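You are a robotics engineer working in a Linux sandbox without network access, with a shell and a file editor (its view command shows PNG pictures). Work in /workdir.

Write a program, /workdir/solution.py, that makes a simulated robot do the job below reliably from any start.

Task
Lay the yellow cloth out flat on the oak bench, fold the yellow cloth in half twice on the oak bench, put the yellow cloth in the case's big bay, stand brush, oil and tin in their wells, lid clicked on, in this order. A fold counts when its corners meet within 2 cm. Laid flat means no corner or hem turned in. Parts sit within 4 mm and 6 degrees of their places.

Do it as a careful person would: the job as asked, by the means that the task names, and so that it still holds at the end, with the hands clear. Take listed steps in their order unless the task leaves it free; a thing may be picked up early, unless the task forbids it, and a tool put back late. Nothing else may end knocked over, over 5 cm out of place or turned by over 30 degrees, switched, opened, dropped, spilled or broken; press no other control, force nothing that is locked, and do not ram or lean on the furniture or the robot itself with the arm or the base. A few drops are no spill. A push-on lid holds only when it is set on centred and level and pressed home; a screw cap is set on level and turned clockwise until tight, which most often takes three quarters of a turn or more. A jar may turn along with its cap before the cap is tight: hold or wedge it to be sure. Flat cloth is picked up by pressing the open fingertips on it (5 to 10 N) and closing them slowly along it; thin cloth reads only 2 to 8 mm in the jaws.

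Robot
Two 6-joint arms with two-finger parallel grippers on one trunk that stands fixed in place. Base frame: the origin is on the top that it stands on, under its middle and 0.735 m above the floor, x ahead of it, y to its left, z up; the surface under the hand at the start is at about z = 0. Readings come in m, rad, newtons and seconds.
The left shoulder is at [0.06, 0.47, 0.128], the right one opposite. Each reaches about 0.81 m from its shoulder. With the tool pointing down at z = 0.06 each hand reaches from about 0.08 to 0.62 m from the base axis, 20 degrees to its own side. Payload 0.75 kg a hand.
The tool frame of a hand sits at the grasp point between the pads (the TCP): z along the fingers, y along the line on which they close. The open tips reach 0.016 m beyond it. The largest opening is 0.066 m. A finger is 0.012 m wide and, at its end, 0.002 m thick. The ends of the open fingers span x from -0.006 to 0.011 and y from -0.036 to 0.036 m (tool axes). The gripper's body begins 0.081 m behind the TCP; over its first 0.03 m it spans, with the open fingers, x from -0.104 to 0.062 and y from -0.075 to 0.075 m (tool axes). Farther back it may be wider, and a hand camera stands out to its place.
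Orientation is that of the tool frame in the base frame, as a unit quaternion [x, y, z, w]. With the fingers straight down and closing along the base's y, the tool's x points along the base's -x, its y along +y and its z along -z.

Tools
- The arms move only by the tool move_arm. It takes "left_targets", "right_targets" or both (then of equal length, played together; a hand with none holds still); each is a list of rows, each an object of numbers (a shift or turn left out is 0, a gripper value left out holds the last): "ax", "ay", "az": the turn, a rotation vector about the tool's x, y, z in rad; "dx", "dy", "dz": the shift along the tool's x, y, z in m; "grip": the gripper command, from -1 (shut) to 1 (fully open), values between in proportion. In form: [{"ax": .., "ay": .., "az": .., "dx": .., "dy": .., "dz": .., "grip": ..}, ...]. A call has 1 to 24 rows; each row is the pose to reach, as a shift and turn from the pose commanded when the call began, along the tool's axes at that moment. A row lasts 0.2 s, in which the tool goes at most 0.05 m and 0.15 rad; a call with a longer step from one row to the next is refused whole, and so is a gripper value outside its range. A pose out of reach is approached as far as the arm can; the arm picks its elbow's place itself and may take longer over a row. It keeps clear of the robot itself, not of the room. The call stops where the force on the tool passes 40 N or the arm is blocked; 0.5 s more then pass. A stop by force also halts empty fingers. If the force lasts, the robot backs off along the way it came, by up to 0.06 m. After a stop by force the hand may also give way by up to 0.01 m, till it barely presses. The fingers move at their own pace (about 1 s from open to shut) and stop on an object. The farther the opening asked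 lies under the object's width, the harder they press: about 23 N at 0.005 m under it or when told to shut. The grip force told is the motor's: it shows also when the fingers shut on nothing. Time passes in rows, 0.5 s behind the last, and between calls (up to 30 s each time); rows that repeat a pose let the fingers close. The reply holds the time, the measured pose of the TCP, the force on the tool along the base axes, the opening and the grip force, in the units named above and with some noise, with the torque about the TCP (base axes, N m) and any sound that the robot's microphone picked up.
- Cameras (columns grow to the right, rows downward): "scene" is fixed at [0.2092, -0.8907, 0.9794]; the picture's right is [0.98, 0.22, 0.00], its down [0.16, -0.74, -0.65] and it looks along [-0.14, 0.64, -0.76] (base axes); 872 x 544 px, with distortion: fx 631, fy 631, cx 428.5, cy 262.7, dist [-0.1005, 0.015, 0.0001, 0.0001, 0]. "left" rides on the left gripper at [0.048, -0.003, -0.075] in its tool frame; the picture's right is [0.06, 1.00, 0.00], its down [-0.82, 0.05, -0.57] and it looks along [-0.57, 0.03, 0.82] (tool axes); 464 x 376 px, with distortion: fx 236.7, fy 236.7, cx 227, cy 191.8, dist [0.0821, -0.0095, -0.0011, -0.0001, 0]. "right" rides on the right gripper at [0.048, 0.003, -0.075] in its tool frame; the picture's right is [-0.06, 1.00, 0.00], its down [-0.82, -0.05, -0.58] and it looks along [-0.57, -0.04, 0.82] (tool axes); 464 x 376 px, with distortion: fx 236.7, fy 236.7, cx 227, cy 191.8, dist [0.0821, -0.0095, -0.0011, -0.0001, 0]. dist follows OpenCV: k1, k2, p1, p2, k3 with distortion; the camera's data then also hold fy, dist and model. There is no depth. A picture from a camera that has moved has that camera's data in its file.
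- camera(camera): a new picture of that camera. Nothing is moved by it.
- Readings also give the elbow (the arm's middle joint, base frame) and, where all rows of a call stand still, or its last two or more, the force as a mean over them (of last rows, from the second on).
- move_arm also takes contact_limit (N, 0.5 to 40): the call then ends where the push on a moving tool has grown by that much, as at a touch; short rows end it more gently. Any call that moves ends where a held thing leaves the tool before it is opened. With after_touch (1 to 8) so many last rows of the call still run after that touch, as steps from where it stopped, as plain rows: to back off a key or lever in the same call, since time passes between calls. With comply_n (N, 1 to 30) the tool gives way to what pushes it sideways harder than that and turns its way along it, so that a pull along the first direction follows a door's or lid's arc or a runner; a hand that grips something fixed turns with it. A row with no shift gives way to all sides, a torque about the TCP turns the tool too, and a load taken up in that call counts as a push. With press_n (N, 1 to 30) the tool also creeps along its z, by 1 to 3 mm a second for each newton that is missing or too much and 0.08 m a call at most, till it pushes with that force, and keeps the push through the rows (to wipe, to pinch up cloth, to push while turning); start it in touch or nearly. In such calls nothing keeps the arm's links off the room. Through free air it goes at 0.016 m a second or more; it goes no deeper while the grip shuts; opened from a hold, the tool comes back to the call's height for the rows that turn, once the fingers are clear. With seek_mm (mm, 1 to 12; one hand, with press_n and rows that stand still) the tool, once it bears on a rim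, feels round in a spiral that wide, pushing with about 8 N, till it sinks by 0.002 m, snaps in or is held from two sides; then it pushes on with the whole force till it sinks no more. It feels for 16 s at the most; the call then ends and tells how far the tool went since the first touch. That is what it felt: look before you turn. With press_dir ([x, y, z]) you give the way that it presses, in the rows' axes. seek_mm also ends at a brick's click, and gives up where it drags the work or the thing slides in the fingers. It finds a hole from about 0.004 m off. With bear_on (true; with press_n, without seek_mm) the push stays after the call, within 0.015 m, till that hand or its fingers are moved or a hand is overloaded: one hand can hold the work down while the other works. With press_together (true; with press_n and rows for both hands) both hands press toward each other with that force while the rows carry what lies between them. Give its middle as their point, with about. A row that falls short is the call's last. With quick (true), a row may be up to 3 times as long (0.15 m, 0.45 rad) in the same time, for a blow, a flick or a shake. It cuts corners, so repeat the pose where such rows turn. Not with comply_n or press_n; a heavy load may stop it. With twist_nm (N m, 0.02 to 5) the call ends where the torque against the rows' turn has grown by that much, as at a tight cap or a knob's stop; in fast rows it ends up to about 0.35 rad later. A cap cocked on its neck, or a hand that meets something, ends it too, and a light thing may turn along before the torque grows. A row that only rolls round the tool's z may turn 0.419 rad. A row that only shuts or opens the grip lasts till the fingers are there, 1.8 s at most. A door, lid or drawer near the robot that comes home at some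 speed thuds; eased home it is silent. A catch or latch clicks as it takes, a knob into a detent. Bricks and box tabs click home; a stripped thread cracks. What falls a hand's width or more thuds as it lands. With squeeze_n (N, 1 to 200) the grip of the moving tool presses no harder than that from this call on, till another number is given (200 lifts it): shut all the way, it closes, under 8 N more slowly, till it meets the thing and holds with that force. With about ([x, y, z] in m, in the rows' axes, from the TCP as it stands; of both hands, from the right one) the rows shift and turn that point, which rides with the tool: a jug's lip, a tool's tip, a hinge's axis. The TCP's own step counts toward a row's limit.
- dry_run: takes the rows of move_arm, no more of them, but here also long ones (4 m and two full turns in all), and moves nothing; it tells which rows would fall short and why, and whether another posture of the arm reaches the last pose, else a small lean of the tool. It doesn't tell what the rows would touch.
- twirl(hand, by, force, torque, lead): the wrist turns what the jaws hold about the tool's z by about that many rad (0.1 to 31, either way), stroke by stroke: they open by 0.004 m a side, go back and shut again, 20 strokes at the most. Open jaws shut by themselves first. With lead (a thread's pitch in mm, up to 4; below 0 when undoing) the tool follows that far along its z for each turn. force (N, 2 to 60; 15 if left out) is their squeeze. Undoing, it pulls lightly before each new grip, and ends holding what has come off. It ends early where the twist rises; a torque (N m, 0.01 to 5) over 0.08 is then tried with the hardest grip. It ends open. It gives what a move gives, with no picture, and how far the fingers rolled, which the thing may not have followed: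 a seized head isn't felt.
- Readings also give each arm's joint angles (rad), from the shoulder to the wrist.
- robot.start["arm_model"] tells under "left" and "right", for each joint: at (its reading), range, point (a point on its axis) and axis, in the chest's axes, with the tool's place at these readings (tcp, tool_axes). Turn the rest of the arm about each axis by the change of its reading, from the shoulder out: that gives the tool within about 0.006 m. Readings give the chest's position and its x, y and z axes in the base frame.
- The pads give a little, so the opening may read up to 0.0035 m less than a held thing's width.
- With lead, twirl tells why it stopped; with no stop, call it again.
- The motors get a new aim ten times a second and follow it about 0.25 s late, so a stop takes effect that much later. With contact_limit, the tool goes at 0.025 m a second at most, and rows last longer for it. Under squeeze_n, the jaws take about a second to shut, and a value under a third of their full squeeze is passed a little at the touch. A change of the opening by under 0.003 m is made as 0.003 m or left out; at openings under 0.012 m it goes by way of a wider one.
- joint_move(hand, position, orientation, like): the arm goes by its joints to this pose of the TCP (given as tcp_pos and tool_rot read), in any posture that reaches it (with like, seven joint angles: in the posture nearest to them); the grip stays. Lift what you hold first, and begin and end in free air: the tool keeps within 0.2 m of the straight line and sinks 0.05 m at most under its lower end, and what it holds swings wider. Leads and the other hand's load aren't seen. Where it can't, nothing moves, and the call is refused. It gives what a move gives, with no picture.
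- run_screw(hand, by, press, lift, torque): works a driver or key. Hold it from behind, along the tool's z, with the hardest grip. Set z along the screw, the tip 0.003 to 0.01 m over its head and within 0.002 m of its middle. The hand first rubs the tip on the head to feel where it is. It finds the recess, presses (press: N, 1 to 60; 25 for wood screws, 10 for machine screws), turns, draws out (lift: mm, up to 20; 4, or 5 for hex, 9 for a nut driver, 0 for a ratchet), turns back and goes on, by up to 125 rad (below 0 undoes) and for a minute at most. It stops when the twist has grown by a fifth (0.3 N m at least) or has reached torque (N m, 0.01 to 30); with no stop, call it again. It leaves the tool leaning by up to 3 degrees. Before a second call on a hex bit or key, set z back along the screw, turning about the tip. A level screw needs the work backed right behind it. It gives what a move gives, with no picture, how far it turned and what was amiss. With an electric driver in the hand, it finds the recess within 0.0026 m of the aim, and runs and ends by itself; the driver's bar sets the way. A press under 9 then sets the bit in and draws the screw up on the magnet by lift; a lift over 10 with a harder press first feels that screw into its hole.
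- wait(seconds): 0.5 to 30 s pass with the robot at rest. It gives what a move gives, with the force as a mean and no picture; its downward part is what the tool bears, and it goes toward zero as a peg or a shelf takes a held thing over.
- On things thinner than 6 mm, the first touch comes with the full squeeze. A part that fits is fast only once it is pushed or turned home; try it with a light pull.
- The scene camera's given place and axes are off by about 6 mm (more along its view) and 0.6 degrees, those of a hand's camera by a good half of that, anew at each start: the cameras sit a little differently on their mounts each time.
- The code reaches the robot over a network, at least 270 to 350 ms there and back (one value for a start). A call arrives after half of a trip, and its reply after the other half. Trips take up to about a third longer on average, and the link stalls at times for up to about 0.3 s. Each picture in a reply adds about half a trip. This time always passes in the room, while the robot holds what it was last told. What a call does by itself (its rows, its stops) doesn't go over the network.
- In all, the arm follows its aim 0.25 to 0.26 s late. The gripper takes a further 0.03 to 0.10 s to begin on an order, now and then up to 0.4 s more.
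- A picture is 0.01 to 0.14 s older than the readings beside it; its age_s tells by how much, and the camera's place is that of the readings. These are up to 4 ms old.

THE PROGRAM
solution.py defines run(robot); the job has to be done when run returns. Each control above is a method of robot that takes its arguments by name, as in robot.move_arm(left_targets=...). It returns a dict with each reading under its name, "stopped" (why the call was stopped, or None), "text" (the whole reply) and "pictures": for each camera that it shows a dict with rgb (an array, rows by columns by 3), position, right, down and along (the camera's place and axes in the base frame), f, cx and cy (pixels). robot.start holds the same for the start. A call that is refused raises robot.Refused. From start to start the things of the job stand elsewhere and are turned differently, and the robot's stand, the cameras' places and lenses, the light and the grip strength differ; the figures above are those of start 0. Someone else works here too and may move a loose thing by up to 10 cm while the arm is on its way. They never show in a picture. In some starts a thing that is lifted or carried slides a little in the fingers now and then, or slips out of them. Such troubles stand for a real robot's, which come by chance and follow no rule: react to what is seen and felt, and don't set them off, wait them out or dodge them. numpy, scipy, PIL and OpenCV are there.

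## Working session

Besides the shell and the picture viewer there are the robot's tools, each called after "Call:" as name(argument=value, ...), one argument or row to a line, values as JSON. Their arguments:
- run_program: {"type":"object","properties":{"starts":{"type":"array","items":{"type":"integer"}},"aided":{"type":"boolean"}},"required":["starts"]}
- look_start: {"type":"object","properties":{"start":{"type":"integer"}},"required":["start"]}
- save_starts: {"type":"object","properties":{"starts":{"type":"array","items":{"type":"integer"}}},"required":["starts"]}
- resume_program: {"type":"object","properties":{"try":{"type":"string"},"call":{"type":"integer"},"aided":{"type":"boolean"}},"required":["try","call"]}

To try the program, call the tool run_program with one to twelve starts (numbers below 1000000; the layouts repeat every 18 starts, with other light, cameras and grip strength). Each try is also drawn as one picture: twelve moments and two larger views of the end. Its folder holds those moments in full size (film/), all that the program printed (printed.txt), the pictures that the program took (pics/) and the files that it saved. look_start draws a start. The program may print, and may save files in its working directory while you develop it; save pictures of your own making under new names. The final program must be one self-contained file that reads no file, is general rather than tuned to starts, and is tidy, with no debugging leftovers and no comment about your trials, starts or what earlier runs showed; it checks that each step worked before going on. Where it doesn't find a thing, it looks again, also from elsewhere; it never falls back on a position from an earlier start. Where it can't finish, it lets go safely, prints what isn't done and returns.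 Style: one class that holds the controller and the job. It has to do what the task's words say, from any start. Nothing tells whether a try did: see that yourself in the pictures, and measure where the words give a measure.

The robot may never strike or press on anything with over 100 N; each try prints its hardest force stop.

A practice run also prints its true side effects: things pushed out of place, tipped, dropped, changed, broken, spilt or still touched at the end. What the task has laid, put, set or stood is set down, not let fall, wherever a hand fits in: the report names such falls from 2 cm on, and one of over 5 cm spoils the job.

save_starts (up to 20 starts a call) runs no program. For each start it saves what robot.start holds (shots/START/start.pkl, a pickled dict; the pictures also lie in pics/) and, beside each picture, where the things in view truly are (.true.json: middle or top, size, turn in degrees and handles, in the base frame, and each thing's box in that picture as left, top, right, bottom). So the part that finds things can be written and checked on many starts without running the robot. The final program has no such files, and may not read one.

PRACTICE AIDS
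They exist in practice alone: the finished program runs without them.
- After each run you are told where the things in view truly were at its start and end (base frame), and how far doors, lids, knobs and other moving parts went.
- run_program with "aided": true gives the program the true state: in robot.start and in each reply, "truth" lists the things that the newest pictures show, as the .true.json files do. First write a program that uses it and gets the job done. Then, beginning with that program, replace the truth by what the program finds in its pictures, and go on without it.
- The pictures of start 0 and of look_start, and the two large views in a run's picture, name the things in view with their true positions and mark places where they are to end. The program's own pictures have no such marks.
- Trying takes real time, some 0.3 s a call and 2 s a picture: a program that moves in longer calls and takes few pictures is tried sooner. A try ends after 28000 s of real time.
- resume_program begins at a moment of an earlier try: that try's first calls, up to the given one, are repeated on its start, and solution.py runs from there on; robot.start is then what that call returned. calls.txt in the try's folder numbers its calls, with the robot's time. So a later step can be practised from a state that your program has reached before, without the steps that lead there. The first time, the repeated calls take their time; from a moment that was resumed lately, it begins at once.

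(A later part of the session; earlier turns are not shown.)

```bash
cd /workdir/dev; cat parts/00_head* parts/10_motion*
```

```text
"""Lay out and fold the cloth, then pack cloth, brush, oil and tin into the care case.

The joint readings are off by some degrees, so the program first calibrates both arms and all
cameras on the case. From then on every pose is the true pose of the middle between the fingertips.
"""
from itertools import combinations, product
from types import SimpleNamespace

import cv2
import numpy as np
from scipy.ndimage import gaussian_filter1d, map_coordinates, minimum_filter1d
from scipy.optimize import least_squares
from scipy.spatial.transform import Rotation

HANDS = ("left", "right")
UP = np.array([0.0, 0.0, 1.0])

# The robot.
TIP = np.array([0.003, 0.0, 0.016])  # middle between the fingertips, tool frame
OPEN = 0.066
FINGERS_DOWN = np.diag([-1.0, 1.0, -1.0])
VIEW_ANGLE = 0.38  # between the fingers' direction and the camera's best line of sight
ELBOW_LIMIT = 0.555  # the bench stands in a corner: an elbow's y stays under this
# Balls (x, y, z, radius; from the fingertips, tool axes) that enclose a gripper.
GRIPPER = np.array([[0, 0, -0.014, 0.018], [0.047, 0, -0.098, 0.018], [-0.085, 0, -0.125, 0.034], [-0.04, 0, -0.135, 0.025],
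                    [0, 0, -0.16, 0.04], [0, 0, -0.215, 0.045]]
                   + [[0, side * y, z, radius] for side in (1, -1) for y, z, radius in
                      ((0.022, -0.04, 0.026), (0.03, -0.075, 0.027), (0.052, -0.108, 0.028), (0.018, -0.112, 0.033))])
MAST_RADIUS = 0.05  # the trunk's mast stands on the origin
SHOULDERS = {"left": np.array([0.06, 0.47]), "right": np.array([0.06, -0.47])}
# Spread of an arm's errors: joint offsets, base shift, turn and shift of the camera on its mount.
ARM_SPREAD = np.r_[np.radians([2, 1, 1, 3, 2, 2]), [0.005] * 3, [0.007] * 3, [0.004] * 3]
SCENE_SPREAD = np.r_[[0.012] * 3, [0.008] * 3]

# The bench.
BACK_WALL = 0.61
BENCH_MIDDLE, BENCH_HALF = np.array([0.19, 0.03]), np.array([0.35, 0.57])  # of the part where things may stand
# Where (x, y, yaw) the left hand looks for the things from; the right one's places are mirrored.
LOOKOUTS = ((0.25, 0.25, -1.6), (0.25, 0.2, 1.6), (0.3, 0.35, 0.8), (0.25, 0.1, 0.8), (0.35, 0.4, -2.8), (0.15, 0.25, -2.8),
            (0.25, 0.2, -2.0), (0.3, 0.35, 0.4), (0.35, 0.15, -0.8))
STORE_SPOTS = [np.array(spot) for spot in product(np.arange(0.28, 0.49, 0.025), (0.4, 0.45, 0.5))]
RELAY_SPOTS = ((0.22, -0.02), (0.3, 0.0), (0.2, 0.06), (0.3, 0.05))  # which both hands reach

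# The case in its own frame: x points from the wells to the big bay.
CASE_HALF = (0.158, 0.114)
CASE_WALL, CASE_RIM, CASE_FLOOR, CASE_BLOCK = 0.004, 0.031, 0.004, 0.020
BAY_MIDDLE, BAY_HALF = np.array([0.047, 0.0, CASE_FLOOR]), np.array([0.107, 0.11])
WELLS = {"brush": (-0.1115, -0.068, 0.022), "oil": (-0.1115, -0.005, 0.016), "tin": (-0.1115, 0.065, 0.027)}

# The things: radius, height, and the height and width at which the fingertips take them. They are known by their level rims:
# height, radius, the arc that shows (rad, to both sides of the camera) and the tone inside. `base` shows when they are held.
THINGS = {"tin": SimpleNamespace(radius=0.026, height=0.025, hold=0.017, width=0.052,
                                 rims=((0.025, 0.0244, 0.1, 1.45, "wax"), (0.025, 0.0244, 1.7, 3.05, "wax")),
                                 base=((0.0, 0.026, 0.05, 0.9, "bright"),)),
          "lid": SimpleNamespace(radius=0.0285, height=0.012, hold=0.004, width=0.057,
                                 rims=((0.012, 0.0281, 0.1, 1.45, "blue"), (0.012, 0.0281, 1.7, 3.05, "blue")),
                                 base=((0.012, 0.0281, 0.05, 1.0, "blue"),)),
          "oil": SimpleNamespace(radius=0.015, height=0.080, hold=0.035, width=0.030,
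                                 rims=((0.08, 0.009, 1.3, 3.05, "grey"), (0.05, 0.0147, 1.2, 1.9, "amber")),
                                 base=((0.0, 0.015, 0.05, 0.9, "yellow"),)),
          "brush": SimpleNamespace(radius=0.021, height=0.064, hold=0.04, width=0.027,
                                   rims=((0.0157, 0.021, 0.05, 0.6, "wood"), (0.0157, 0.021, 0.6, 1.1, "wood"),
                                         (0.0, 0.0208, 0.05, 1.0, "bristle")),
                                   base=((0.0157, 0.021, 0.05, 0.9, "bright"),))}
LID_SEAT = 0.016  # of the lid's lower rim over the tin's foot, once it has clicked

# The cloth.
LAYER, PRESSED_LAYER = 0.002, 0.00115  # its thickness
ROUNDS = 14  # of spreading and folding, at the most
CLOTH_SPOT = np.array([0.29, 0.045])  # the middle of the bench, where both hands reach
MAP_RANGE = ((-0.1, 0.63), (-0.42, 0.48))  # of the bench, mapped at 1 mm
# Hand positions (x, z) that lay hanging cloth down toward the robot and away from it; the hem is dragged straight first.
LAY_NEAR = ((0.55, 0.335), (0.52, 0.3), (0.39, 0.25), (0.31, 0.19), (0.22, 0.09), (0.17, 0.025), (0.145, 0.011))
LAY_FAR = ((0.11, 0.335), (0.125, 0.3), (0.25, 0.252), (0.32, 0.19), (0.405, 0.09), (0.45, 0.025), (0.475, 0.011))
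CORNER_SPOTS = ((0.004, 0.004), (0.016, 0.012))  # where a released corner is pressed flat, forward and outward of the pinch
# The folds: layers held, distance between the hands, where they turn back, the cloth's width, and how far the left hand ends
# behind and to the right of the corner beneath. The first fold leaves the upper layer a little to the left, because as the
# outer layer of the second fold it comes to lie short.
FOLDS = (SimpleNamespace(layers=1, span=0.278, back=(0.145, 0.11), width=0.305, looking=1.35, inset=(0.025, 0.006)),
         SimpleNamespace(layers=2, span=0.114, back=(0.15, -0.035), width=0.15, looking=0.8, inset=(0.042, 0.015)))


class Unfinished(Exception):
    """A step could not be done."""


def turn(vector):
    """Rotation matrix of a rotation vector."""
    return cv2.Rodrigues(np.asarray(vector, float))[0]


def turn_of(matrix):
    """Rotation vector of a rotation matrix."""
    return Rotation.from_matrix(matrix).as_rotvec()


def about_y(angle):
    c, s = np.cos(angle), np.sin(angle)
    return np.array([[c, 0, s], [0, 1, 0], [-s, 0, c]])


def about_z(angle):
    c, s = np.cos(angle), np.sin(angle)
    return np.array([[c, -s, 0], [s, c, 0], [0, 0, 1]])


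def unit(vector):
    vector = np.asarray(vector, float)
    return vector / (np.linalg.norm(vector, axis=-1, keepdims=True) + 1e-12)


def norm(vector):
    return np.linalg.norm(vector, axis=-1)


def heading(vector):
    return float(np.arctan2(vector[1], vector[0]))


def along(angle):
    return np.array([np.cos(angle), np.sin(angle)])


def wrap(angle):
    return (angle + np.pi) % (2 * np.pi) - np.pi


def at(xy, z):
    return np.array([xy[0], xy[1], z], float)


def hand_down(yaw, lean=(0.0, 0.0)):
    """Fingers down and closing across `yaw`, which the camera faces; `lean` tips them that way (rad)."""
    return turn([lean[1], -lean[0], 0.0]) @ about_z(yaw) @ FINGERS_DOWN


def hand_viewing(tip, target, yaw):
    """A hand at `tip` whose camera has `target` in the clear part of its picture, short of the fingers."""
    way = np.asarray(target) - tip
    aside = VIEW_ANGLE - np.arctan2(0.048, norm(way) + 0.091)
    return hand_down(yaw, unit(way[:2]) * np.arctan2(norm(way[:2]), -way[2])) @ about_y(aside)


def project(view, points):
    """Pixels at which a view shows points of the base frame."""
    local = (np.asarray(points, float) - view.pos) @ view.rot
    depth = np.maximum(local[..., 2], 1e-3)
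    x, y = local[..., 0] / depth, local[..., 1] / depth
    r2 = np.minimum(x * x + y * y, 3.0)
    k1, k2, p1, p2, k3 = view.dist
    radial = 1 + r2 * (k1 + r2 * (k2 + r2 * k3))
    u = x * radial + 2 * p1 * x * y + p2 * (r2 + 2 * x * x)
    v = y * radial + 2 * p2 * x * y + p1 * (r2 + 2 * y * y)
    return np.stack([view.lens[0, 0] * u + view.lens[0, 2], view.lens[1, 1] * v + view.lens[1, 2]], -1)


def on_plane(view, pixels, z):
    """Points at height z that a view shows at these pixels."""
    flat = cv2.undistortPoints(np.asarray(pixels, float).reshape(-1, 1, 2), view.lens, view.dist).reshape(-1, 2)
    rays = np.c_[flat, np.ones(len(flat))] @ view.rot.T
    return view.pos + rays * ((z - view.pos[2]) / np.minimum(rays[:, 2], -1e-3))[:, None]


def sample(image, pixels, outside=0.0):
    return map_coordinates(image, [pixels[..., 1], pixels[..., 0]], order=1, cval=outside, output=np.float32)


def in_picture(view, pixels, margin=3):
    height, width = view.rgb.shape[:2]
    return ((pixels > margin) & (pixels < [width - 1 - margin, height - 1 - margin])).all(-1)


def grid(x_range, y_range, step, z):
    """Points of a level plane as an array [ix, iy, 3]."""
    x, y = np.meshgrid(np.arange(*x_range, step), np.arange(*y_range, step), indexing="ij")
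    return np.stack([x, y, np.full_like(x, z)], -1)


def around(point, reach, step):
    """Level points in a square round a point."""
    span = (-reach, reach + step / 2)
    return point + grid(span, span, step, 0.0).reshape(-1, 3)


def ramp(values, zero, one):
    return np.clip((values - zero) / (one - zero), 0, 1)


def disc(radius):
    return cv2.getStructuringElement(cv2.MORPH_ELLIPSE, (2 * radius + 1, 2 * radius + 1))


def edge_line(start, end, outward, count):
    """Points along a straight edge, its direction there, and the way to its outer side."""
    points = np.linspace(start, end, count)
    return np.stack([points, np.tile(unit(np.subtract(end, start)), (count, 1)), np.tile(outward, (count, 1))])


def edge_ring(middle, radius, count):
    """The same for a level circle."""
    angles = np.linspace(0, 2 * np.pi, count, endpoint=False)
    outward = np.c_[np.cos(angles), np.sin(angles), np.zeros(count)]
    return np.stack([middle + radius * outward, np.cross(UP, outward), outward])


def find_edges(view, edges, image, reach, least, gate=None):
    """Where `image` rises most toward the outer side of each model edge point, within `reach` pixels.

    Returns which points were found, their pixels and the edge normals in the picture.
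    """
    points, tangents, outward = edges
    pixels = project(view, points)
    ways = unit(project(view, points + 1e-3 * tangents) - pixels)
    normals = np.c_[-ways[:, 1], ways[:, 0]]
    normals *= np.sign(((project(view, points + 1e-3 * outward) - pixels) * normals).sum(1))[:, None]
    steps = np.arange(-reach, reach + 0.1, 0.5)
    across = normals[:, None]
    spots = pixels[:, None] + across * steps[:, None]
    rise = (sample(image, spots + across) - sample(image, spots - across)) * in_picture(view, spots)
    if gate is not None:
        rise *= gate(spots, across)
    rows, best = np.arange(len(points)), rise.argmax(1)
    inner = np.clip(best, 1, len(steps) - 2)
    before, peak, after = (rise[rows, inner + k] for k in (-1, 0, 1))
    shift = steps[inner] + 0.5 * np.clip(0.5 * (before - after) / np.minimum(before - 2 * peak + after, -1e-6), -1, 1)
    found = (best == inner) & (peak > least) & (before > 0) & (after > 0) & ((points - view.pos) @ view.rot[:, 2] > 0.02)
    return found, pixels + normals * shift[:, None], normals


def balls(tip, rotation):
    return tip + GRIPPER[:, :3] @ rotation.T


def hands_gap(one, another):
    """Clear distance between two grippers at these poses."""
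    return (norm(balls(*one)[:, None] - balls(*another)) - GRIPPER[:, 3] - GRIPPER[:, 3:]).min()


def room_gap(tip, rotation):
    """Clear distance of a gripper from the mast, the shoulders and the wall behind the bench."""
    middles = balls(tip, rotation)
    body = tip + rotation @ [-0.021, 0.0, -0.11]
    local = (np.array([at(shoulder, min(body[2], 0.19)) for shoulder in SHOULDERS.values()]) - body) @ rotation
    return min((np.minimum(norm(middles[:, :2]) - MAST_RADIUS, BACK_WALL - middles[:, 0]) - GRIPPER[:, 3]).min(),
               norm(np.maximum(np.abs(local) - [0.083, 0.075, 0.015], 0.0)).min() - 0.062)


def finger_points(tip, rotation, opening):
    """Points on the outer sides of the fingers."""
    outline = np.array([[x, side * (opening / 2 + y), z] for side in (1, -1) for x in (-0.006, 0.006)
                        for y, z in ((0.002, 0.0), (0.014, -0.011), (0.026, -0.021), (0.036, -0.03), (0.045, -0.038))])
    return tip + outline @ rotation.T


def other(hand):
    return HANDS[hand == "left"]


def map_points(cells):
    """Base-frame x, y of (row, column) cells of the bench's map."""
    return np.asarray(cells) * 0.001 + [MAP_RANGE[0][0], MAP_RANGE[1][0]]


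def resample(outline, step=0.001):
    """A closed outline with evenly spaced points."""
    closed = np.vstack([outline, outline[:1]])
    run = np.r_[0, np.cumsum(norm(np.diff(closed, axis=0)))]
    even = np.arange(0, run[-1], step)
    return np.c_[np.interp(even, run, closed[:, 0]), np.interp(even, run, closed[:, 1])]


def tip_angles(outline, reach):
    """Inner angle at each point of an anticlockwise outline, between the points `reach` steps before and after."""
    ahead, behind = np.roll(outline, -reach, 0) - outline, np.roll(outline, reach, 0) - outline
    return np.arctan2(cross(ahead, behind), (ahead * behind).sum(1)) % (2 * np.pi)


def cloth_tip(point, inward, layers=1, pointed=True, score=0.0):
    """A place on the cloth's outline to pinch at, with the outer finger coming down `outside` beyond it."""
    return SimpleNamespace(point=point, inward=inward, layers=layers, pointed=pointed, score=score,
                           opening={1: 0.042, 2: 0.05, 4: 0.056}[layers], outside=0.01 if layers == 1 else 0.009)


def cross(a, b):
    return a[..., 0] * b[..., 1] - a[..., 1] * b[..., 0]


class Job:
    """The controller and the job."""

    def __init__(self, robot):
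        self.robot = robot
        self.reading = robot.start
        self.arms = {hand: self.describe_arm(hand) for hand in HANDS}
        self.errors = {"left": np.zeros(15), "right": np.zeros(15), "scene": np.zeros(6)}
        self.sightings = []
        self.wood = {}
        self.case = None
        self.places = {}
        self.feet = {}
        self.packed = []
        self.heap = None
        self.retry = False
        self.heard = ""
        self.done = []
        self.missed = []
        self.chance = np.random.default_rng(0)
        self.last_round = SimpleNamespace(points=[], edge=False, area=0.0)
        self.floor = dict.fromkeys(HANDS, 0.0)

    # ------------------------------------------------------------------ kinematics

    def describe_arm(self, hand):
        """Link sizes, joint ranges, camera mount and command state of one arm."""
        model = self.robot.start["arm_model"][hand]
        points = np.array(model["point"])
        sense = np.sign(model["axis"][0][2])
        upper = points[3] - points[1]
        crank = np.arcsin(upper[:2] @ along(sense * model["at"][0]) / norm(upper)) - model["at"][1]
        zero = np.array([0, crank, -crank, 0, 0, 0])
        position, rotation = self.read_tool(hand)
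        picture = self.robot.start["pictures"][hand]
        camera_axes = np.column_stack([picture["right"], picture["down"], picture["along"]])
        return SimpleNamespace(
            shoulder=points[1] + self.robot.start["chest position"],
< truncated lines 326-360 >
...   def true_tool(self, hand, angles, errors):
        position, rotation = self.forward(hand, angles + errors[:6])
        return position + errors[6:9], rotation

    def pose(self, hand):
        """True pose of the fingertips."""
        position, rotation = self.true_tool(hand, self.inverse(hand, *self.read_tool(hand)), self.errors[hand])
        return position + rotation @ TIP, rotation

    def angles_for(self, hand, tip, rotation):
        """Joint readings at which the fingertips truly have this pose."""
        errors = self.errors[hand]
        return self.inverse(hand, tip - rotation @ TIP - errors[6:9], rotation) - errors[:6]

    def slack(self, hand, tip, rotation):
        """How far (rad) this pose keeps the joints from their ends, the arm from a stretch, the elbow from the room."""
        arm = self.arms[hand]
        angles = self.angles_for(hand, tip, rotation)
        elbow = arm.shoulder[1] + arm.links[0] * np.sin(angles[0]) * np.sin(angles[1])
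        return min((angles - arm.limits[:, 0]).min(), (arm.limits[:, 1] - angles).min(),
                   angles[2] - 0.3, angles[4] - 0.2, 1.7 - abs(angles[3]), (ELBOW_LIMIT - elbow) / arm.links[0] + 0.05)

    def reachable(self, hand, tip, rotation, margin=0.1):
        """This rotation, leant to or from the shoulder as far as the arm needs it to hold the fingertips there."""
        axis = np.cross(unit(at(np.asarray(tip)[:2] - SHOULDERS[hand], 0.0)), UP)
        best = (-np.inf, rotation)
        for lean, side in product(np.arange(0, 1.0, 0.05), (1, -1)):
            leant = turn(side * lean * axis) @ rotation
            best = max(best, (self.slack(hand, tip, leant), leant), key=lambda entry: entry[0])
            if best[0] > margin:
                break
        return best[1]

    def upright(self, hand, tip, yaw, lean=(0.0, 0.0)):
        """Fingers as nearly down as the arm can hold them there."""
        return self.reachable(hand, tip, hand_down(yaw, lean))

    def opening(self, hand):
        return self.reading[f"{hand}_opening"]

    # ------------------------------------------------------------------ motion

    def call(self, control, **arguments):
        reply = getattr(self.robot, control)(**arguments)
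        if "left_tcp_pos" in reply:
            self.reading = reply
            self.heard += reply["text"].partition("heard:")[2]
        return reply

    def between(self, hand, start, end, count):
        """`count` poses on the straight way from one pose to another; big turns follow the joints."""
        first, last = self.angles_for(hand, *start), self.angles_for(hand, *end)
        change = turn_of(start[1].T @ end[1])
        poses = []
        for share in np.arange(1, count + 1) / count:
            if abs(last[5] - first[5]) > 2.0 or norm(change) > 2.0:
                rotation = self.true_tool(hand, first + share * (last - first), self.errors[hand])[1]
            else:
                rotation = start[1] @ turn(share * change)
            poses.append((start[0] + share * (end[0] - start[0]), rotation))
        return poses

    def rows_needed(self, hand, start, end, step):
        rotations = [start[1]] + [rotation for _, rotation in self.between(hand, start, end, 6)]
        sweep = 6 * max(norm(turn_of(a.T @ b)) for a, b in zip(rotations, rotations[1:]))
        return max(1, int(np.ceil(max(norm(end[0] - start[0]) / step, sweep / 0.125))))

    def command_for(self, hand, angles, before):
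        """Pose to command so that the soft joints, coming from `before`, end at `angles`."""
        arm = self.arms[hand]
        arm.drift = np.clip(arm.drift + (angles - before) / 0.004, -1, 1)
        out = np.sin(angles[1])
        sag = np.array([0, 0.013 + 0.014 * out, 0.007, 0, 0, 0])
        friction = np.array([0.002, 0.011 + 0.007 * out, 0.005, 0.001, 0.002, 0.002])
        return self.forward(hand, angles - sag + friction * arm.drift)

    def move(self, ways, step=0.04, free=True, **options):
        """Take the hands together through waypoints: {hand: [(tip, rotation[, opening]), ...]}.

        `free` says that nothing holds the hands back (or along which axes): what they end off by is fed into the next move.
        Returns why the move stopped early, or None.
        """
        poses = {hand: [self.pose(hand)] for hand in ways}
        openings = {hand: [] for hand in ways}
        for points in zip(*ways.values()):
            ends = {hand: (np.asarray(point[0], float), point[1]) for hand, point in zip(ways, points)}
            count = max(self.rows_needed(hand, poses[hand][-1], ends[hand], step) for hand in ways)
            for hand, point in zip(ways, points):
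                poses[hand] += self.between(hand, poses[hand][-1], ends[hand], count)
                openings[hand] += [point[2] if len(point) > 2 else None] * count
        commands = {}
        for hand in ways:
            angles = [self.angles_for(hand, *pose) for pose in poses[hand]]
            commands[hand] = [(*self.command_for(hand, now, before), opening)
                              for before, now, opening in zip(angles, angles[1:], openings[hand])]
            self.arms[hand].goal = poses[hand][-1]
        stopped = self.send(commands, **options)
        if not stopped:
            for hand in ways:
                arm = self.arms[hand]
                off = (self.pose(hand)[0] - arm.goal[0]) * free
                if norm(off) < 0.03:
                    arm.command = (arm.command[0] + 0.7 * off, arm.command[1])
        return stopped

    def send(self, commands, **options):
        """Play commanded TCP poses {hand: [(position, rotation, opening), ...]} as rows of move_arm."""
        rows = {hand: [] for hand in commands}
        last = {hand: self.arms[hand].command for hand in commands}
        for targets in zip(*commands.values()):
            changes = {hand: (target[0] - last[hand][0], turn_of(last[hand][1].T @ target[1]))
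                       for hand, target in zip(commands, targets)}
            count = max(int(max(norm(shift) / 0.048, norm(spin) / 0.145)) + 1 for shift, spin in changes.values())
            for hand, target in zip(commands, targets):
                shift, spin = changes[hand]
                rows[hand] += [(last[hand][0] + shift * k / count, last[hand][1] @ turn(spin * k / count), target[2])
                               for k in range(1, count + 1)]
                last[hand] = target[:2]
        total = len(next(iter(rows.values())))
        size = int(np.ceil(total / np.ceil(total / 22)))
        for first in range(0, total, size):
            part = {hand: rows[hand][first:first + size] for hand in rows}
            reply = self.call("move_arm", **options,
                              **{f"{hand}_targets": [self.row(hand, *row) for row in part[hand]] for hand in part})
            for hand in part:
                self.track_command(hand, part[hand], reply)
            if reply["stopped"] or "hand out of reach" in reply["text"]:
                return reply["stopped"] or "out of reach"
        return None

    def row(self, hand, position, rotation, opening):
        origin, axes = self.arms[hand].command
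        values = np.r_[axes.T @ (position - origin), turn_of(axes.T @ rotation)]
        row = dict(zip(("dx", "dy", "dz", "ax", "ay", "az"), values.tolist()))
        if opening is not None:
            row["grip"] = float(np.clip(2 * opening / OPEN - 1, -1, 1))
        return row

    def track_command(self, hand, rows, reply):
        """Keep track of the commanded pose, which the readings do not tell."""
        arm = self.arms[hand]
        if f"{hand} hand out of reach" in reply["text"]:
            arm.command = self.read_tool(hand)
        elif reply["stopped"]:
            position, rotation = self.read_tool(hand)
            corners = [arm.command] + [row[:2] for row in rows]
            passed = [(a[0] + share * (b[0] - a[0]), a[1] @ turn(share * turn_of(a[1].T @ b[1])))
                      for a, b in zip(corners, corners[1:]) for share in np.linspace(0, 1, 9)]
            nearest = min(passed, key=lambda pose: norm(pose[0] - position) + 0.1 * norm(turn_of(pose[1].T @ rotation)))
            arm.command = nearest if norm(nearest[0] - position) < 0.02 else (position, rotation)
        else:
            arm.command = rows[-1][:2]

    def go(self, hand, *points, **options):
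        """One hand through waypoints."""
        return self.move({hand: list(points)}, **options)

    def route(self, hand, start, end, height):
        """Waypoints from one pose to another: up to `height`, round the shoulder, and down."""
        shoulder = SHOULDERS[hand]
        ways = [tip[:2] - shoulder for tip, _ in (start, end)]
        first, last = (np.array([norm(way), heading(way), max(tip[2], height)]) for way, (tip, _) in zip(ways, (start, end)))
        count = max(1, int(np.ceil(max(norm(ways[1] - ways[0]) / 0.12, abs(last[1] - first[1]) / 0.35))))
        points = []
        for (radius, angle, z), (_, turned) in zip(np.linspace(first, last, count + 1),
                                                   [start] + self.between(hand, start, end, count)):
            point = at(shoulder + radius * along(angle), z)
            points.append((point, self.reachable(hand, point, turned, 0.05)))
        return points[int(start[0][2] > height - 0.005):len(points) - int(end[0][2] > height - 0.005)] + [end]

    def clearance(self, points, spare=None):
        """Least distance of points from the case, the heap of cloth and the things on the bench, but for `spare`.

        A fourth column makes the points balls of that radius.
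        """
        points, radii = points[:, :3], points[:, 3:].sum(1)
        gaps = [np.maximum(norm(points[:, :2] - foot[:2]) - THINGS[name].radius, points[:, 2] - foot[2] - THINGS[name].height) - radii
                for name, foot in self.feet.items() if name != spare and (name, spare) != ("tin", "lid")]
        if self.case is not None:
            local = np.abs((points - at(self.case, 0.0)) @ about_z(self.case[2]))
            outside = (local[:, :2] - CASE_HALF).max(1)
            gaps.append(np.minimum(np.maximum(np.abs(outside + CASE_WALL / 2) - CASE_WALL / 2, points[:, 2] - CASE_RIM),
                                   np.maximum(outside, points[:, 2] - CASE_FLOOR)) - radii)
        if self.heap is not None:
            cells = (points[:, :2] - map_points((0, 0))) * 1000
            gaps.append(np.maximum(np.maximum(sample(self.heap, cells[:, ::-1], 1.0), points[:, 2] - 0.035) - radii, 0.002))
        return min((gap.min() for gap in gaps), default=1.0)

    def things_gap(self, tip, rotation, opening, spare=None):
        """The clearance of a gripper."""
        return min(self.clearance(np.c_[balls(tip, rotation), GRIPPER[:, 3]][1:], spare),
                   self.clearance(finger_points(tip, rotation, opening), spare))

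    def way_gap(self, hand, points):
        """Least clearance of a hand, once under way, along these waypoints."""
        there = self.pose(other(hand))
        poses = [self.pose(hand)]
        for point in points:
            poses += self.between(hand, poses[-1], point, 3)
        return min(min(hands_gap(pose, there) - 0.01, room_gap(*pose), self.things_gap(*pose, OPEN),
                       self.slack(hand, *pose) + 0.01) for pose in poses[1:])

    def travel(self, hand, tip, rotation, opening=None, height=0.14, **options):
        """One hand to a pose, over whatever stands on the bench and round the other hand."""
        start, end = self.pose(hand), (np.asarray(tip, float), rotation)
        way = self.route(hand, start, end, height)
        gap = self.way_gap(hand, way)
        wanted = min(0.012, self.way_gap(hand, [start]), hands_gap(end, self.pose(other(hand))) - 0.01,
                     room_gap(*end), self.things_gap(*end, OPEN)) - 0.003
        for reach, rise, angle in product((0.07, 0.14), (0.02, 0.1), np.arange(8) * np.pi / 4):
            if gap >= wanted:
                break
            shift = at(reach * along(angle), rise)
            leave, arrive = (start[0] + shift, start[1]), (end[0] + shift, end[1])
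            for detour in ([leave] + self.route(hand, leave, end, height), self.route(hand, start, arrive, height) + [end]):
                gap, way = max((gap, way), (self.way_gap(hand, detour), detour), key=lambda entry: entry[0])
        if gap < wanted:
            self.note("tight way", hand, round(gap, 3), start[0], end[0], np.min([[hands_gap(p, self.pose(other(hand))), room_gap(*p), self.things_gap(*p, OPEN), self.slack(hand, *p)] for p in way], axis=0), self.angles_for(hand, *start), self.angles_for(hand, *end))
        return self.go(hand, *[(*point, opening) for point in way], **options)

    def settle(self, *hands, within=0.001, tries=3):
        """Trim the hands onto their goals."""
        for _ in range(tries):
            off = [hand for hand in hands if norm(self.pose(hand)[0] - self.arms[hand].goal[0]) > within]
            if not off:
                return
            self.move({hand: [self.arms[hand].goal] for hand in off})

    def descend(self, hand, depth, step=0.002, push=3.5, trimmed=0.0):
        """Lower a hand from its goal in small steps until it bears with this force, or lags as if it did.

        For the first `trimmed` metres it is steered sideways too.
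        """
        tip, rotation = self.arms[hand].goal
        forces, lags = [], []
        for drop in np.arange(step, depth + step / 2, step):
            stopped = self.go(hand, (tip - drop * UP, rotation), free=np.array([1, 1, 0]) * (drop < trimmed))
            forces.append(self.reading[f"{hand}_force"][2])
            lags.append(self.pose(hand)[0][2] - tip[2] + drop)
            friction = np.clip(np.median(forces[:3]), 4.5, 12.0)
            if stopped or forces[-1] > friction + push or lags[-1] > min(lags) + 0.0008 * push:
                break
        self.note("descend", hand, np.round(forces, 0), np.round(np.array(lags) * 1000, 1)[-4:], self.pose(hand)[0])

    def set_jaws(self, hands, openings, **options):
        """Run the jaws through these openings while the hands keep their commanded poses."""
        return self.send({hand: [(*self.arms[hand].command, opening) for opening in openings] for hand in hands},
                         **options)

    def sync(self, hand):
        """Make the commanded pose known by a joint move to where the hand is."""
        arm = self.arms[hand]
        position, rotation = self.read_tool(hand)
        joints = np.insert((self.inverse(hand, position, rotation) - arm.zero) * arm.signs, 2, 0.0)
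        try:
            self.call("joint_move", hand=hand, position=position.tolist(),
                      orientation=Rotation.from_matrix(rotation).as_quat().tolist(), like=joints.tolist())
        except self.robot.Refused:
            pass
        arm.command = (position, rotation)
        arm.goal = self.pose(hand)
```

```bash
cd /workdir/dev; cat parts/40_cloth_do*
```

```text
    # ------------------------------------------------------------------ handling the cloth

    def press_way(self, hand):
        """The way to press, in the rows' axes, so that the soft arm pushes straight down."""
        arm = self.arms[hand]
        outward = unit(self.pose(hand)[0][:2] - SHOULDERS[hand])
        return (arm.command[1].T @ unit(at(-0.3 * outward, -1.0))).tolist()

    def holds_cloth(self, *hands):
        return all(0.0005 < self.opening(hand) < 0.02 for hand in hands)

    def plan_bite(self, hand, tip, sense, avoid=None, floor=0.0):
        """A pinch at a tip of the cloth's outline: one finger beside the cloth, the other on it; or None.

        The hand tilts about its closing line where it must.
        """
        waist = heading(tip.point - SHOULDERS[hand])
        yaw = waist + wrap(tip.inward + sense * np.pi / 2 - waist)
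        for tilt in (0.0, 0.15, -0.15, 0.3, -0.3, 0.45, -0.45):
            bite = SimpleNamespace(**vars(tip), yaw=yaw, tilt=tilt)
            self.aim_bite(bite, bite.point, bite.layers)
            poses = [(at(xy, floor + z), bite.rotation) for xy, z in ((bite.spot, 0.0), (bite.spot, 0.05), (bite.grip, 0.0))]
            if self.things_gap(*poses[0], bite.opening) > 0.005 and all(
                    self.slack(hand, *pose) > 0.05 and room_gap(*pose) > 0.012
                    and (avoid is None or hands_gap(pose, avoid) > 0.015) for pose in poses):
                return bite
        return None

    @staticmethod
    def aim_bite(bite, point, layers):
        """Set where the jaws come down and end, and how they roll as they close, so that the outer finger scrapes the bench."""
        bite.point = point
        bite.spot, bite.grip = (point + (share * bite.opening - bite.outside) * along(bite.inward) for share in (0.5, 1.0))
        bite.openings = np.linspace(bite.opening, 0, int(bite.opening / 0.006) + 1)
        rolls = (layers - 0.7) * PRESSED_LAYER / np.clip(bite.openings, 0.015, bite.opening - bite.outside - 0.006)
        bite.rotations = [hand_down(bite.yaw, bite.tilt * along(bite.yaw) + roll * (bite.outside > 0) * along(bite.inward))
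                          for roll in rolls]
        bite.rotation = bite.rotations[0]

    def plan_bites(self, tips, senses):
        """Pinches for both hands (left, right), with a pose in which the left one waits for the right; or None."""
        left, free = self.plan_bite("left", tips[0], senses[0]), self.plan_bite("right", tips[1], senses[1])
        if not left or not free:
            return None
        tip, toward = at(left.grip, 0.016), heading(tips[1].point - tips[0].point)
        best = None
        for lean, aside in [(0.0, 0.0), *product((0.35, 0.55, 0.75), (0.0, 0.6, -0.6, 1.1, -1.1))]:
            waiting = self.upright("left", tip, left.yaw, lean * along(toward + aside))
            clear = self.slack("left", tip, waiting) > 0.05 and min(room_gap(tip, waiting), self.things_gap(tip, waiting, 0.0)) > 0.01
            right = clear and self.plan_bite("right", tips[1], senses[1], (tip, waiting))
            cost = right and abs(left.tilt) + abs(right.tilt) + 0.2 * lean
            if right and (best is None or cost < best.cost):
                best = SimpleNamespace(left=left, right=right, waiting=waiting, cost=cost)
                if abs(right.tilt) <= abs(free.tilt):
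                    break
        return best

    def sight_tip(self, hand, bite):
        """Where the hovering hand sees the tip that it is to pinch, or None."""
        view = self.look(hand)
        band = 0.018 if bite.pointed else 0.003
        points = at(bite.point, 0.0) + grid((-0.03, 0.04), (-band, band + 0.0005), 0.001, LAYER) @ about_z(bite.inward).T
        yellow = sample(view.yellowness - view.redness, project(view, points)) > 0.34
        inside = np.flatnonzero(np.convolve(yellow.any(1), np.ones(8), "valid") == 8)
        if not len(inside):
            return None
        first = inside[0]
        if first == 0:
            return None if yellow[0].mean() > 0.5 else bite.point
        return points[first, int(round(np.nonzero(yellow[first:first + 3])[1].mean())), :2]

    def nip(self, hand, bite, floor=0.0):
        """Press the open fingertips down, close them toward the inner one and lift a little; says whether they hold cloth."""
        spot, rotation, opening = bite.spot, bite.rotation, bite.opening
        heights = (floor + 0.035, floor + 0.007 + PRESSED_LAYER * bite.layers)
        if self.go(hand, *[(at(spot, z), rotation, opening) for z in heights], step=0.008):
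            return False
        position, axes = self.arms[hand].command
        rows = [(position + at((opening - now) / 2 * along(bite.inward), 0.0) - (turned - rotation) @ TIP,
                 turned @ rotation.T @ axes, now) for turned, now in zip(bite.rotations, bite.openings)]
        if self.send({hand: rows[:1] * 4 + rows + rows[-1:] * 5}, press_n=8, press_dir=self.press_way(hand)):
            self.set_jaws([hand], [0.0] * 3)
        self.st(hand, 'closed')
        self.floor[hand] = self.pose(hand)[0][2] - floor - PRESSED_LAYER * bite.layers - 0.005 * abs(bite.tilt)
        self.go(hand, *[(at(bite.grip, floor + 0.02), rotation)] * 2)
        self.note("pinch", hand, bite.point, "yaw", round(bite.yaw, 2), "tilt", bite.tilt, self.holds_cloth(hand), self.opening(hand))
        if self.holds_cloth(hand):
            return True
        self.set_jaws([hand], [0.02] * 2)
        return False

    def pinch(self, hand, bite):
        """Look at a tip of the cloth from close above and take it, in up to three ways."""
        for again, extra in enumerate((0.0, -1.0, 1.5)):
            if self.travel(hand, at(bite.spot, 0.0) - 0.06 * bite.rotation[:, 2], bite.rotation, OPEN,
                           height=0.04 if again else 0.09):
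                return False
            point = self.sight_tip(hand, bite)
            self.note("sighted", hand, None if point is None else ((point - bite.point) * 1000).round())
            if point is None:
                return False
            bite.opening += 0.004 * bool(again)
            self.aim_bite(bite, point, bite.layers + extra)
            if self.nip(hand, bite):
                return True
        return False

    def take(self, bites):
        """Pinch with the left hand and then with the right; if either fails, both let go."""
        self.make_room("right", (at(bites.left.spot, 0.05), bites.left.rotation))
        for hand, bite in zip(HANDS, (bites.left, bites.right)):
            if not self.pinch(hand, bite):
                self.missed.append(bite.point)
                self.let_go(hand)
                if hand == "right":
                    self.set_down("left")
                return False
            if hand == "left":
                self.go("left", (at(bite.grip, 0.016), bites.waiting))
        return True

    def left_behind(self, hand, bite):
        """Whether the raised hand sees a layer that still lies where it pinched."""
        view = self.look(hand)
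        pixels = project(view, at(bite.point, 0.0) + grid((0.002, 0.02), (-0.012, 0.012), 0.002, LAYER) @ about_z(bite.inward).T)
        seen = in_picture(view, pixels) & (sample(view.robot, pixels) < 0.5)
        yellow = sample(view.yellowness - view.redness, pixels) > 0.34
        self.note("left behind", hand, seen.mean().round(2), (yellow & seen).sum() / max(1, seen.sum()))
        return (yellow & seen).sum() > 0.3 * max(seen.sum(), 20)

    def hang(self, bites, middle, span, yaws):
        """Lift the pinched cloth until it hangs from both hands, side by side over `middle`."""
        left, right = bites.left.grip, bites.right.grip
        start, angle, apart = (left + right) / 2, heading(left - right), norm(left - right)
        first = {"left": bites.left.yaw, "right": bites.right.yaw}
        self.move_pair(*[self.pair(start + share * (middle - start), apart + share * (span - apart), z,
                                   {hand: first[hand] + share * (yaws[hand] - first[hand]) for hand in HANDS},
                                   angle + share * wrap(np.pi / 2 - angle))
                         for share, z in ((0.0, 0.05), (0.1, 0.13), (0.35, 0.22), (0.7, 0.3), (1.0, 0.34))], step=0.03)

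    def set_down(self, *hands):
        """Lower these hands to the bench and let the cloth go."""
        self.move({hand: [(at(self.pose(hand)[0], 0.012), self.pose(hand)[1])] for hand in hands}, step=0.02)
        self.let_go(*hands)

    def let_go(self, *hands, rise=0.08):
        """Open the jaws a little where they are and draw the hands back."""
        self.set_jaws(hands, [min(OPEN, max(self.opening(hand) for hand in hands) + 0.014)] * 2)
        poses = {hand: self.pose(hand) for hand in hands}
        self.move({hand: [(tip - 0.025 * rotation[:, 2] + z * UP, rotation) for z in (0.005, rise)]
                   for hand, (tip, rotation) in poses.items()}, step=0.015)

    def let_go_flat(self, layers, forward, spots):
        """Let go of an edge that lies toward `forward`, and press out the arches which the pinches leave in it.

        `spots` are where the shut fingertips press, forward and outward of where they held it.
        """
        grips = {hand: self.pose(hand) for hand in HANDS}
        across = unit(grips["left"][0] - grips["right"][0])[:2]

        def visit(stops, **options):
            self.move({hand: [(at(tip[:2] + ahead * forward + side * out * across, self.floor[hand] + z), rotation, opening)
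                              for ahead, out, z, opening in stops]
                       for (hand, (tip, rotation)), side in zip(grips.items(), (1, -1))}, **options)

        stack = LAYER * layers
        visit([(0.0, 0.0, stack + 0.005, 0.016)] * 2 + [(0.012, 0.0, stack + 0.012, 0.016), (0.024, 0.0, stack + 0.03, 0.016),
                                                      (0.02, 0.0, 0.055, 0.016)], step=0.008)
        self.C("released")
        visit([(*spots[0], 0.055, 0.0)] * 2)
        for spot in spots:
            visit([(*spot, z, 0.0) for z in (stack + 0.018, stack + 0.006, stack / 2 - 0.004, stack / 2 - 0.004, stack + 0.018)],
                  step=0.008, free=False)
            self.C("ironed")
        visit([(*spots[-1], 0.09, 0.02)])

    def pair(self, middle, span, z, yaws, angle=np.pi / 2, lean=(0.0, 0.0)):
        """Poses of both hands, `span` apart with the left one toward `angle`, leaning apart as far as needed."""
        best = (-np.inf, None)
        for apart, both in product(np.arange(0.0, 0.75, 0.07), (0.0, 0.1, 0.2)):
            poses = {}
            for hand, side in zip(HANDS, (1, -1)):
                tip = at(middle + side * span / 2 * along(angle), z)
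                poses[hand] = (tip, self.upright(hand, tip, yaws[hand], lean - (both + side * apart) * along(angle)))
            gap = min(hands_gap(*poses.values()) - 0.025, *(room_gap(*pose) - 0.015 for pose in poses.values()))
            best = max(best, (gap - 0.01 * apart, poses), key=lambda entry: entry[0])
            if gap > 0:
                return poses
        return best[1]

    def move_pair(self, *pairs, **options):
        return self.move({hand: [pair[hand] for pair in pairs] for hand in HANDS}, **options)

    # ------------------------------------------------------------------ laying the cloth flat

    def fetch(self, cloth):
        """Pinch the cloth wherever one hand gets at it, and lay it down in the middle of the bench."""
        cells = np.argwhere(cv2.erode(cloth.mask, disc(25)) if cloth.area > 0.015 else cloth.mask)
        for point in map_points(self.chance.permutation(cells)[:60]):
            hand = "left" if point[1] > 0.0 else "right"
            local = (at(point, 0.0) - at(self.case, 0.0)) @ about_z(self.case[2])
            in_bay = (np.abs(local - BAY_MIDDLE)[:2] < BAY_HALF - 0.03).all()
            tip = cloth_tip(point, heading(cloth.middle - point), layers=2)
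            tip.opening, tip.outside = 0.055, -0.001
            bites = [self.plan_bite(hand, tip, sense, floor=0.011 * in_bay) for sense in (1, -1)]
            bite = next((bite for bite in bites if bite), None)
            if bite and (in_bay or not self.ground(at(point, 0.0))):
                break
        else:
            raise Unfinished("the cloth lies where the hands cannot take it")
        self.park(other(hand))
        self.travel(hand, at(bite.spot, 0.08), bite.rotation, OPEN)
        if self.nip(hand, bite, 0.007 * in_bay):
            away = unit(CLOTH_SPOT - bite.grip if norm(CLOTH_SPOT - bite.grip) > 0.1 else [-1.0, 0.0])
            tips = [at(bite.grip, 0.15), at((bite.grip + CLOTH_SPOT) / 2 - 0.05 * away, 0.3)] + [
                at(CLOTH_SPOT + ahead * away, z) for ahead, z in ((-0.07, 0.3), (0.0, 0.18), (0.06, 0.07), (0.09, 0.025))]
            self.go(hand, *[(tip, self.upright(hand, tip, bite.yaw)) for tip in tips], step=0.025)
        self.let_go(hand)

    def plan_spread(self, tips, middle):
        """How the hands take these two tips (left, right) and turn to lay the cloth by them, or None."""
        across = tips[0].point - tips[1].point
        side = np.sign(cross(middle - tips[1].point, across))
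        swing = wrap(np.pi / 2 - heading(across))
        plans = []
        for senses in product((1, -1), repeat=2):
            bites = self.plan_bites(tips, senses)
            if bites:
                yaws = {hand: bite.yaw + swing + np.clip(wrap(heading([side, -sign]) - bite.inward - swing), -0.9, 0.9)
                        for hand, bite, sign in zip(HANDS, (bites.left, bites.right), (1, -1))}
                roll = max(abs(yaws["left"] + 1), abs(yaws["right"] - 1))
                if roll < 2.45:
                    plans.append(SimpleNamespace(bites=bites, yaws=yaws, side=side, tips=tips,
                                                 cost=0.6 * bites.cost + 0.1 * roll + 0.5 * max(0, abs(swing) - 1.3)))
        return min(plans, key=lambda plan: plan.cost, default=None)

    def choose_spread(self, cloth):
        """The best two tips to spread the cloth by: like corners, an edge's length apart and on one side of it."""
        last = self.last_round
        gained = cloth.area > last.area + 0.012
        tips = self.cloth_tips(cloth)
        for tip in tips:
            if any(norm(tip.point - point) < 0.05 for point in last.points):
                tip.score += -1.5 if not gained else 0.1 if last.edge else -0.5
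            tip.score += 0.2 * self.chance.random() - sum(norm(tip.point - point) < 0.03 for point in self.missed[-4:])
            if last.edge and cloth.area < 0.058:
                tip.opening, tip.outside = 0.05, -0.008
        rated = []
        for two in combinations(tips, 2):
            two = sorted(two, key=lambda tip: -tip.point[1])
            across = two[0].point - two[1].point
            offsets = cross(unit(across), cloth.outline - two[1].point)
            beyond = min(offsets.max(), -offsets.min())
            if norm(across) > 0.12:
                rated.append((two[0].score + two[1].score - 10 * beyond
                              - 5 * max(0, 0.29 - norm(across)) - 30 * max(0, norm(across) - 0.33), two))
        plans = []
        for rating, two in sorted(rated, key=lambda entry: -entry[0]):
            if plans and rating < max(score for score, _ in plans):
                break
            for order in (two, two[::-1]):
                plan = self.plan_spread(order, cloth.middle) if order[0].point[1] > order[1].point[1] - 0.08 else None
                if plan:
                    plans.append((rating - plan.cost, plan))
        return max(plans, key=lambda entry: entry[0], default=(0, None))[1]

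    def stretch(self, middle, span, z, yaws):
        """Draw the hands apart until the soft arms lag because the cloth is taut; returns the taut length."""
        least = 0.003
        while span < 0.335 and self.holds_cloth(*HANDS):
            span += 0.012
            self.move_pair(self.pair(middle, span, z, yaws), step=0.004, free=False)
            lag = span - norm(self.pose("left")[0] - self.pose("right")[0])
            least = min(least, max(lag, 0.0))
            if lag - least > 0.006:
                return span - 1.8 * lag
        return span

    def spread(self, cloth, plan):
        """Take two tips, lift the cloth, stretch it and lay it down while drawing it along the bench."""
        if not self.take(plan.bites):
            return
        span = min(norm(plan.bites.left.grip - plan.bites.right.grip), 0.27)
        middle = CLOTH_SPOT + [0.06 * plan.side, 0.0]
        self.hang(plan.bites, middle, span, plan.yaws)
        span = self.stretch(middle, span, 0.34, plan.yaws)
        self.C(f"span {span:.3f} {self.opening('left')} {self.opening('right')}")
        y = CLOTH_SPOT[1] + max(0.0, span - 0.28) / 2
        stages = LAY_NEAR if plan.side > 0 else LAY_FAR
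        holding = [hand for hand in HANDS if self.holds_cloth(hand)]
        if len(holding) == 1:
            hand, = holding
            self.park(other(hand))
            tips = [np.array([x, y, z]) for x, z in stages]
            self.go(hand, *[(tip, self.upright(hand, tip, plan.yaws[hand])) for tip in tips], step=0.025)
        elif holding:
            self.move_pair(*[self.pair(np.array([x, y]), span, z, plan.yaws, lean=np.array([2.5 * max(0, x - 0.48), 0.0]))
                             for x, z in stages], step=0.02)
        edge = self.holds_cloth(*HANDS) and 0.245 < span < 0.305
        self.missed = []
        self.last_round = SimpleNamespace(points=[self.pose(hand)[0][:2] for hand in holding], edge=edge, area=cloth.area)
        if edge:
            self.let_go_flat(1, np.array([-plan.side, 0.0]), CORNER_SPOTS)
        else:
            self.let_go(*(holding or HANDS))
```

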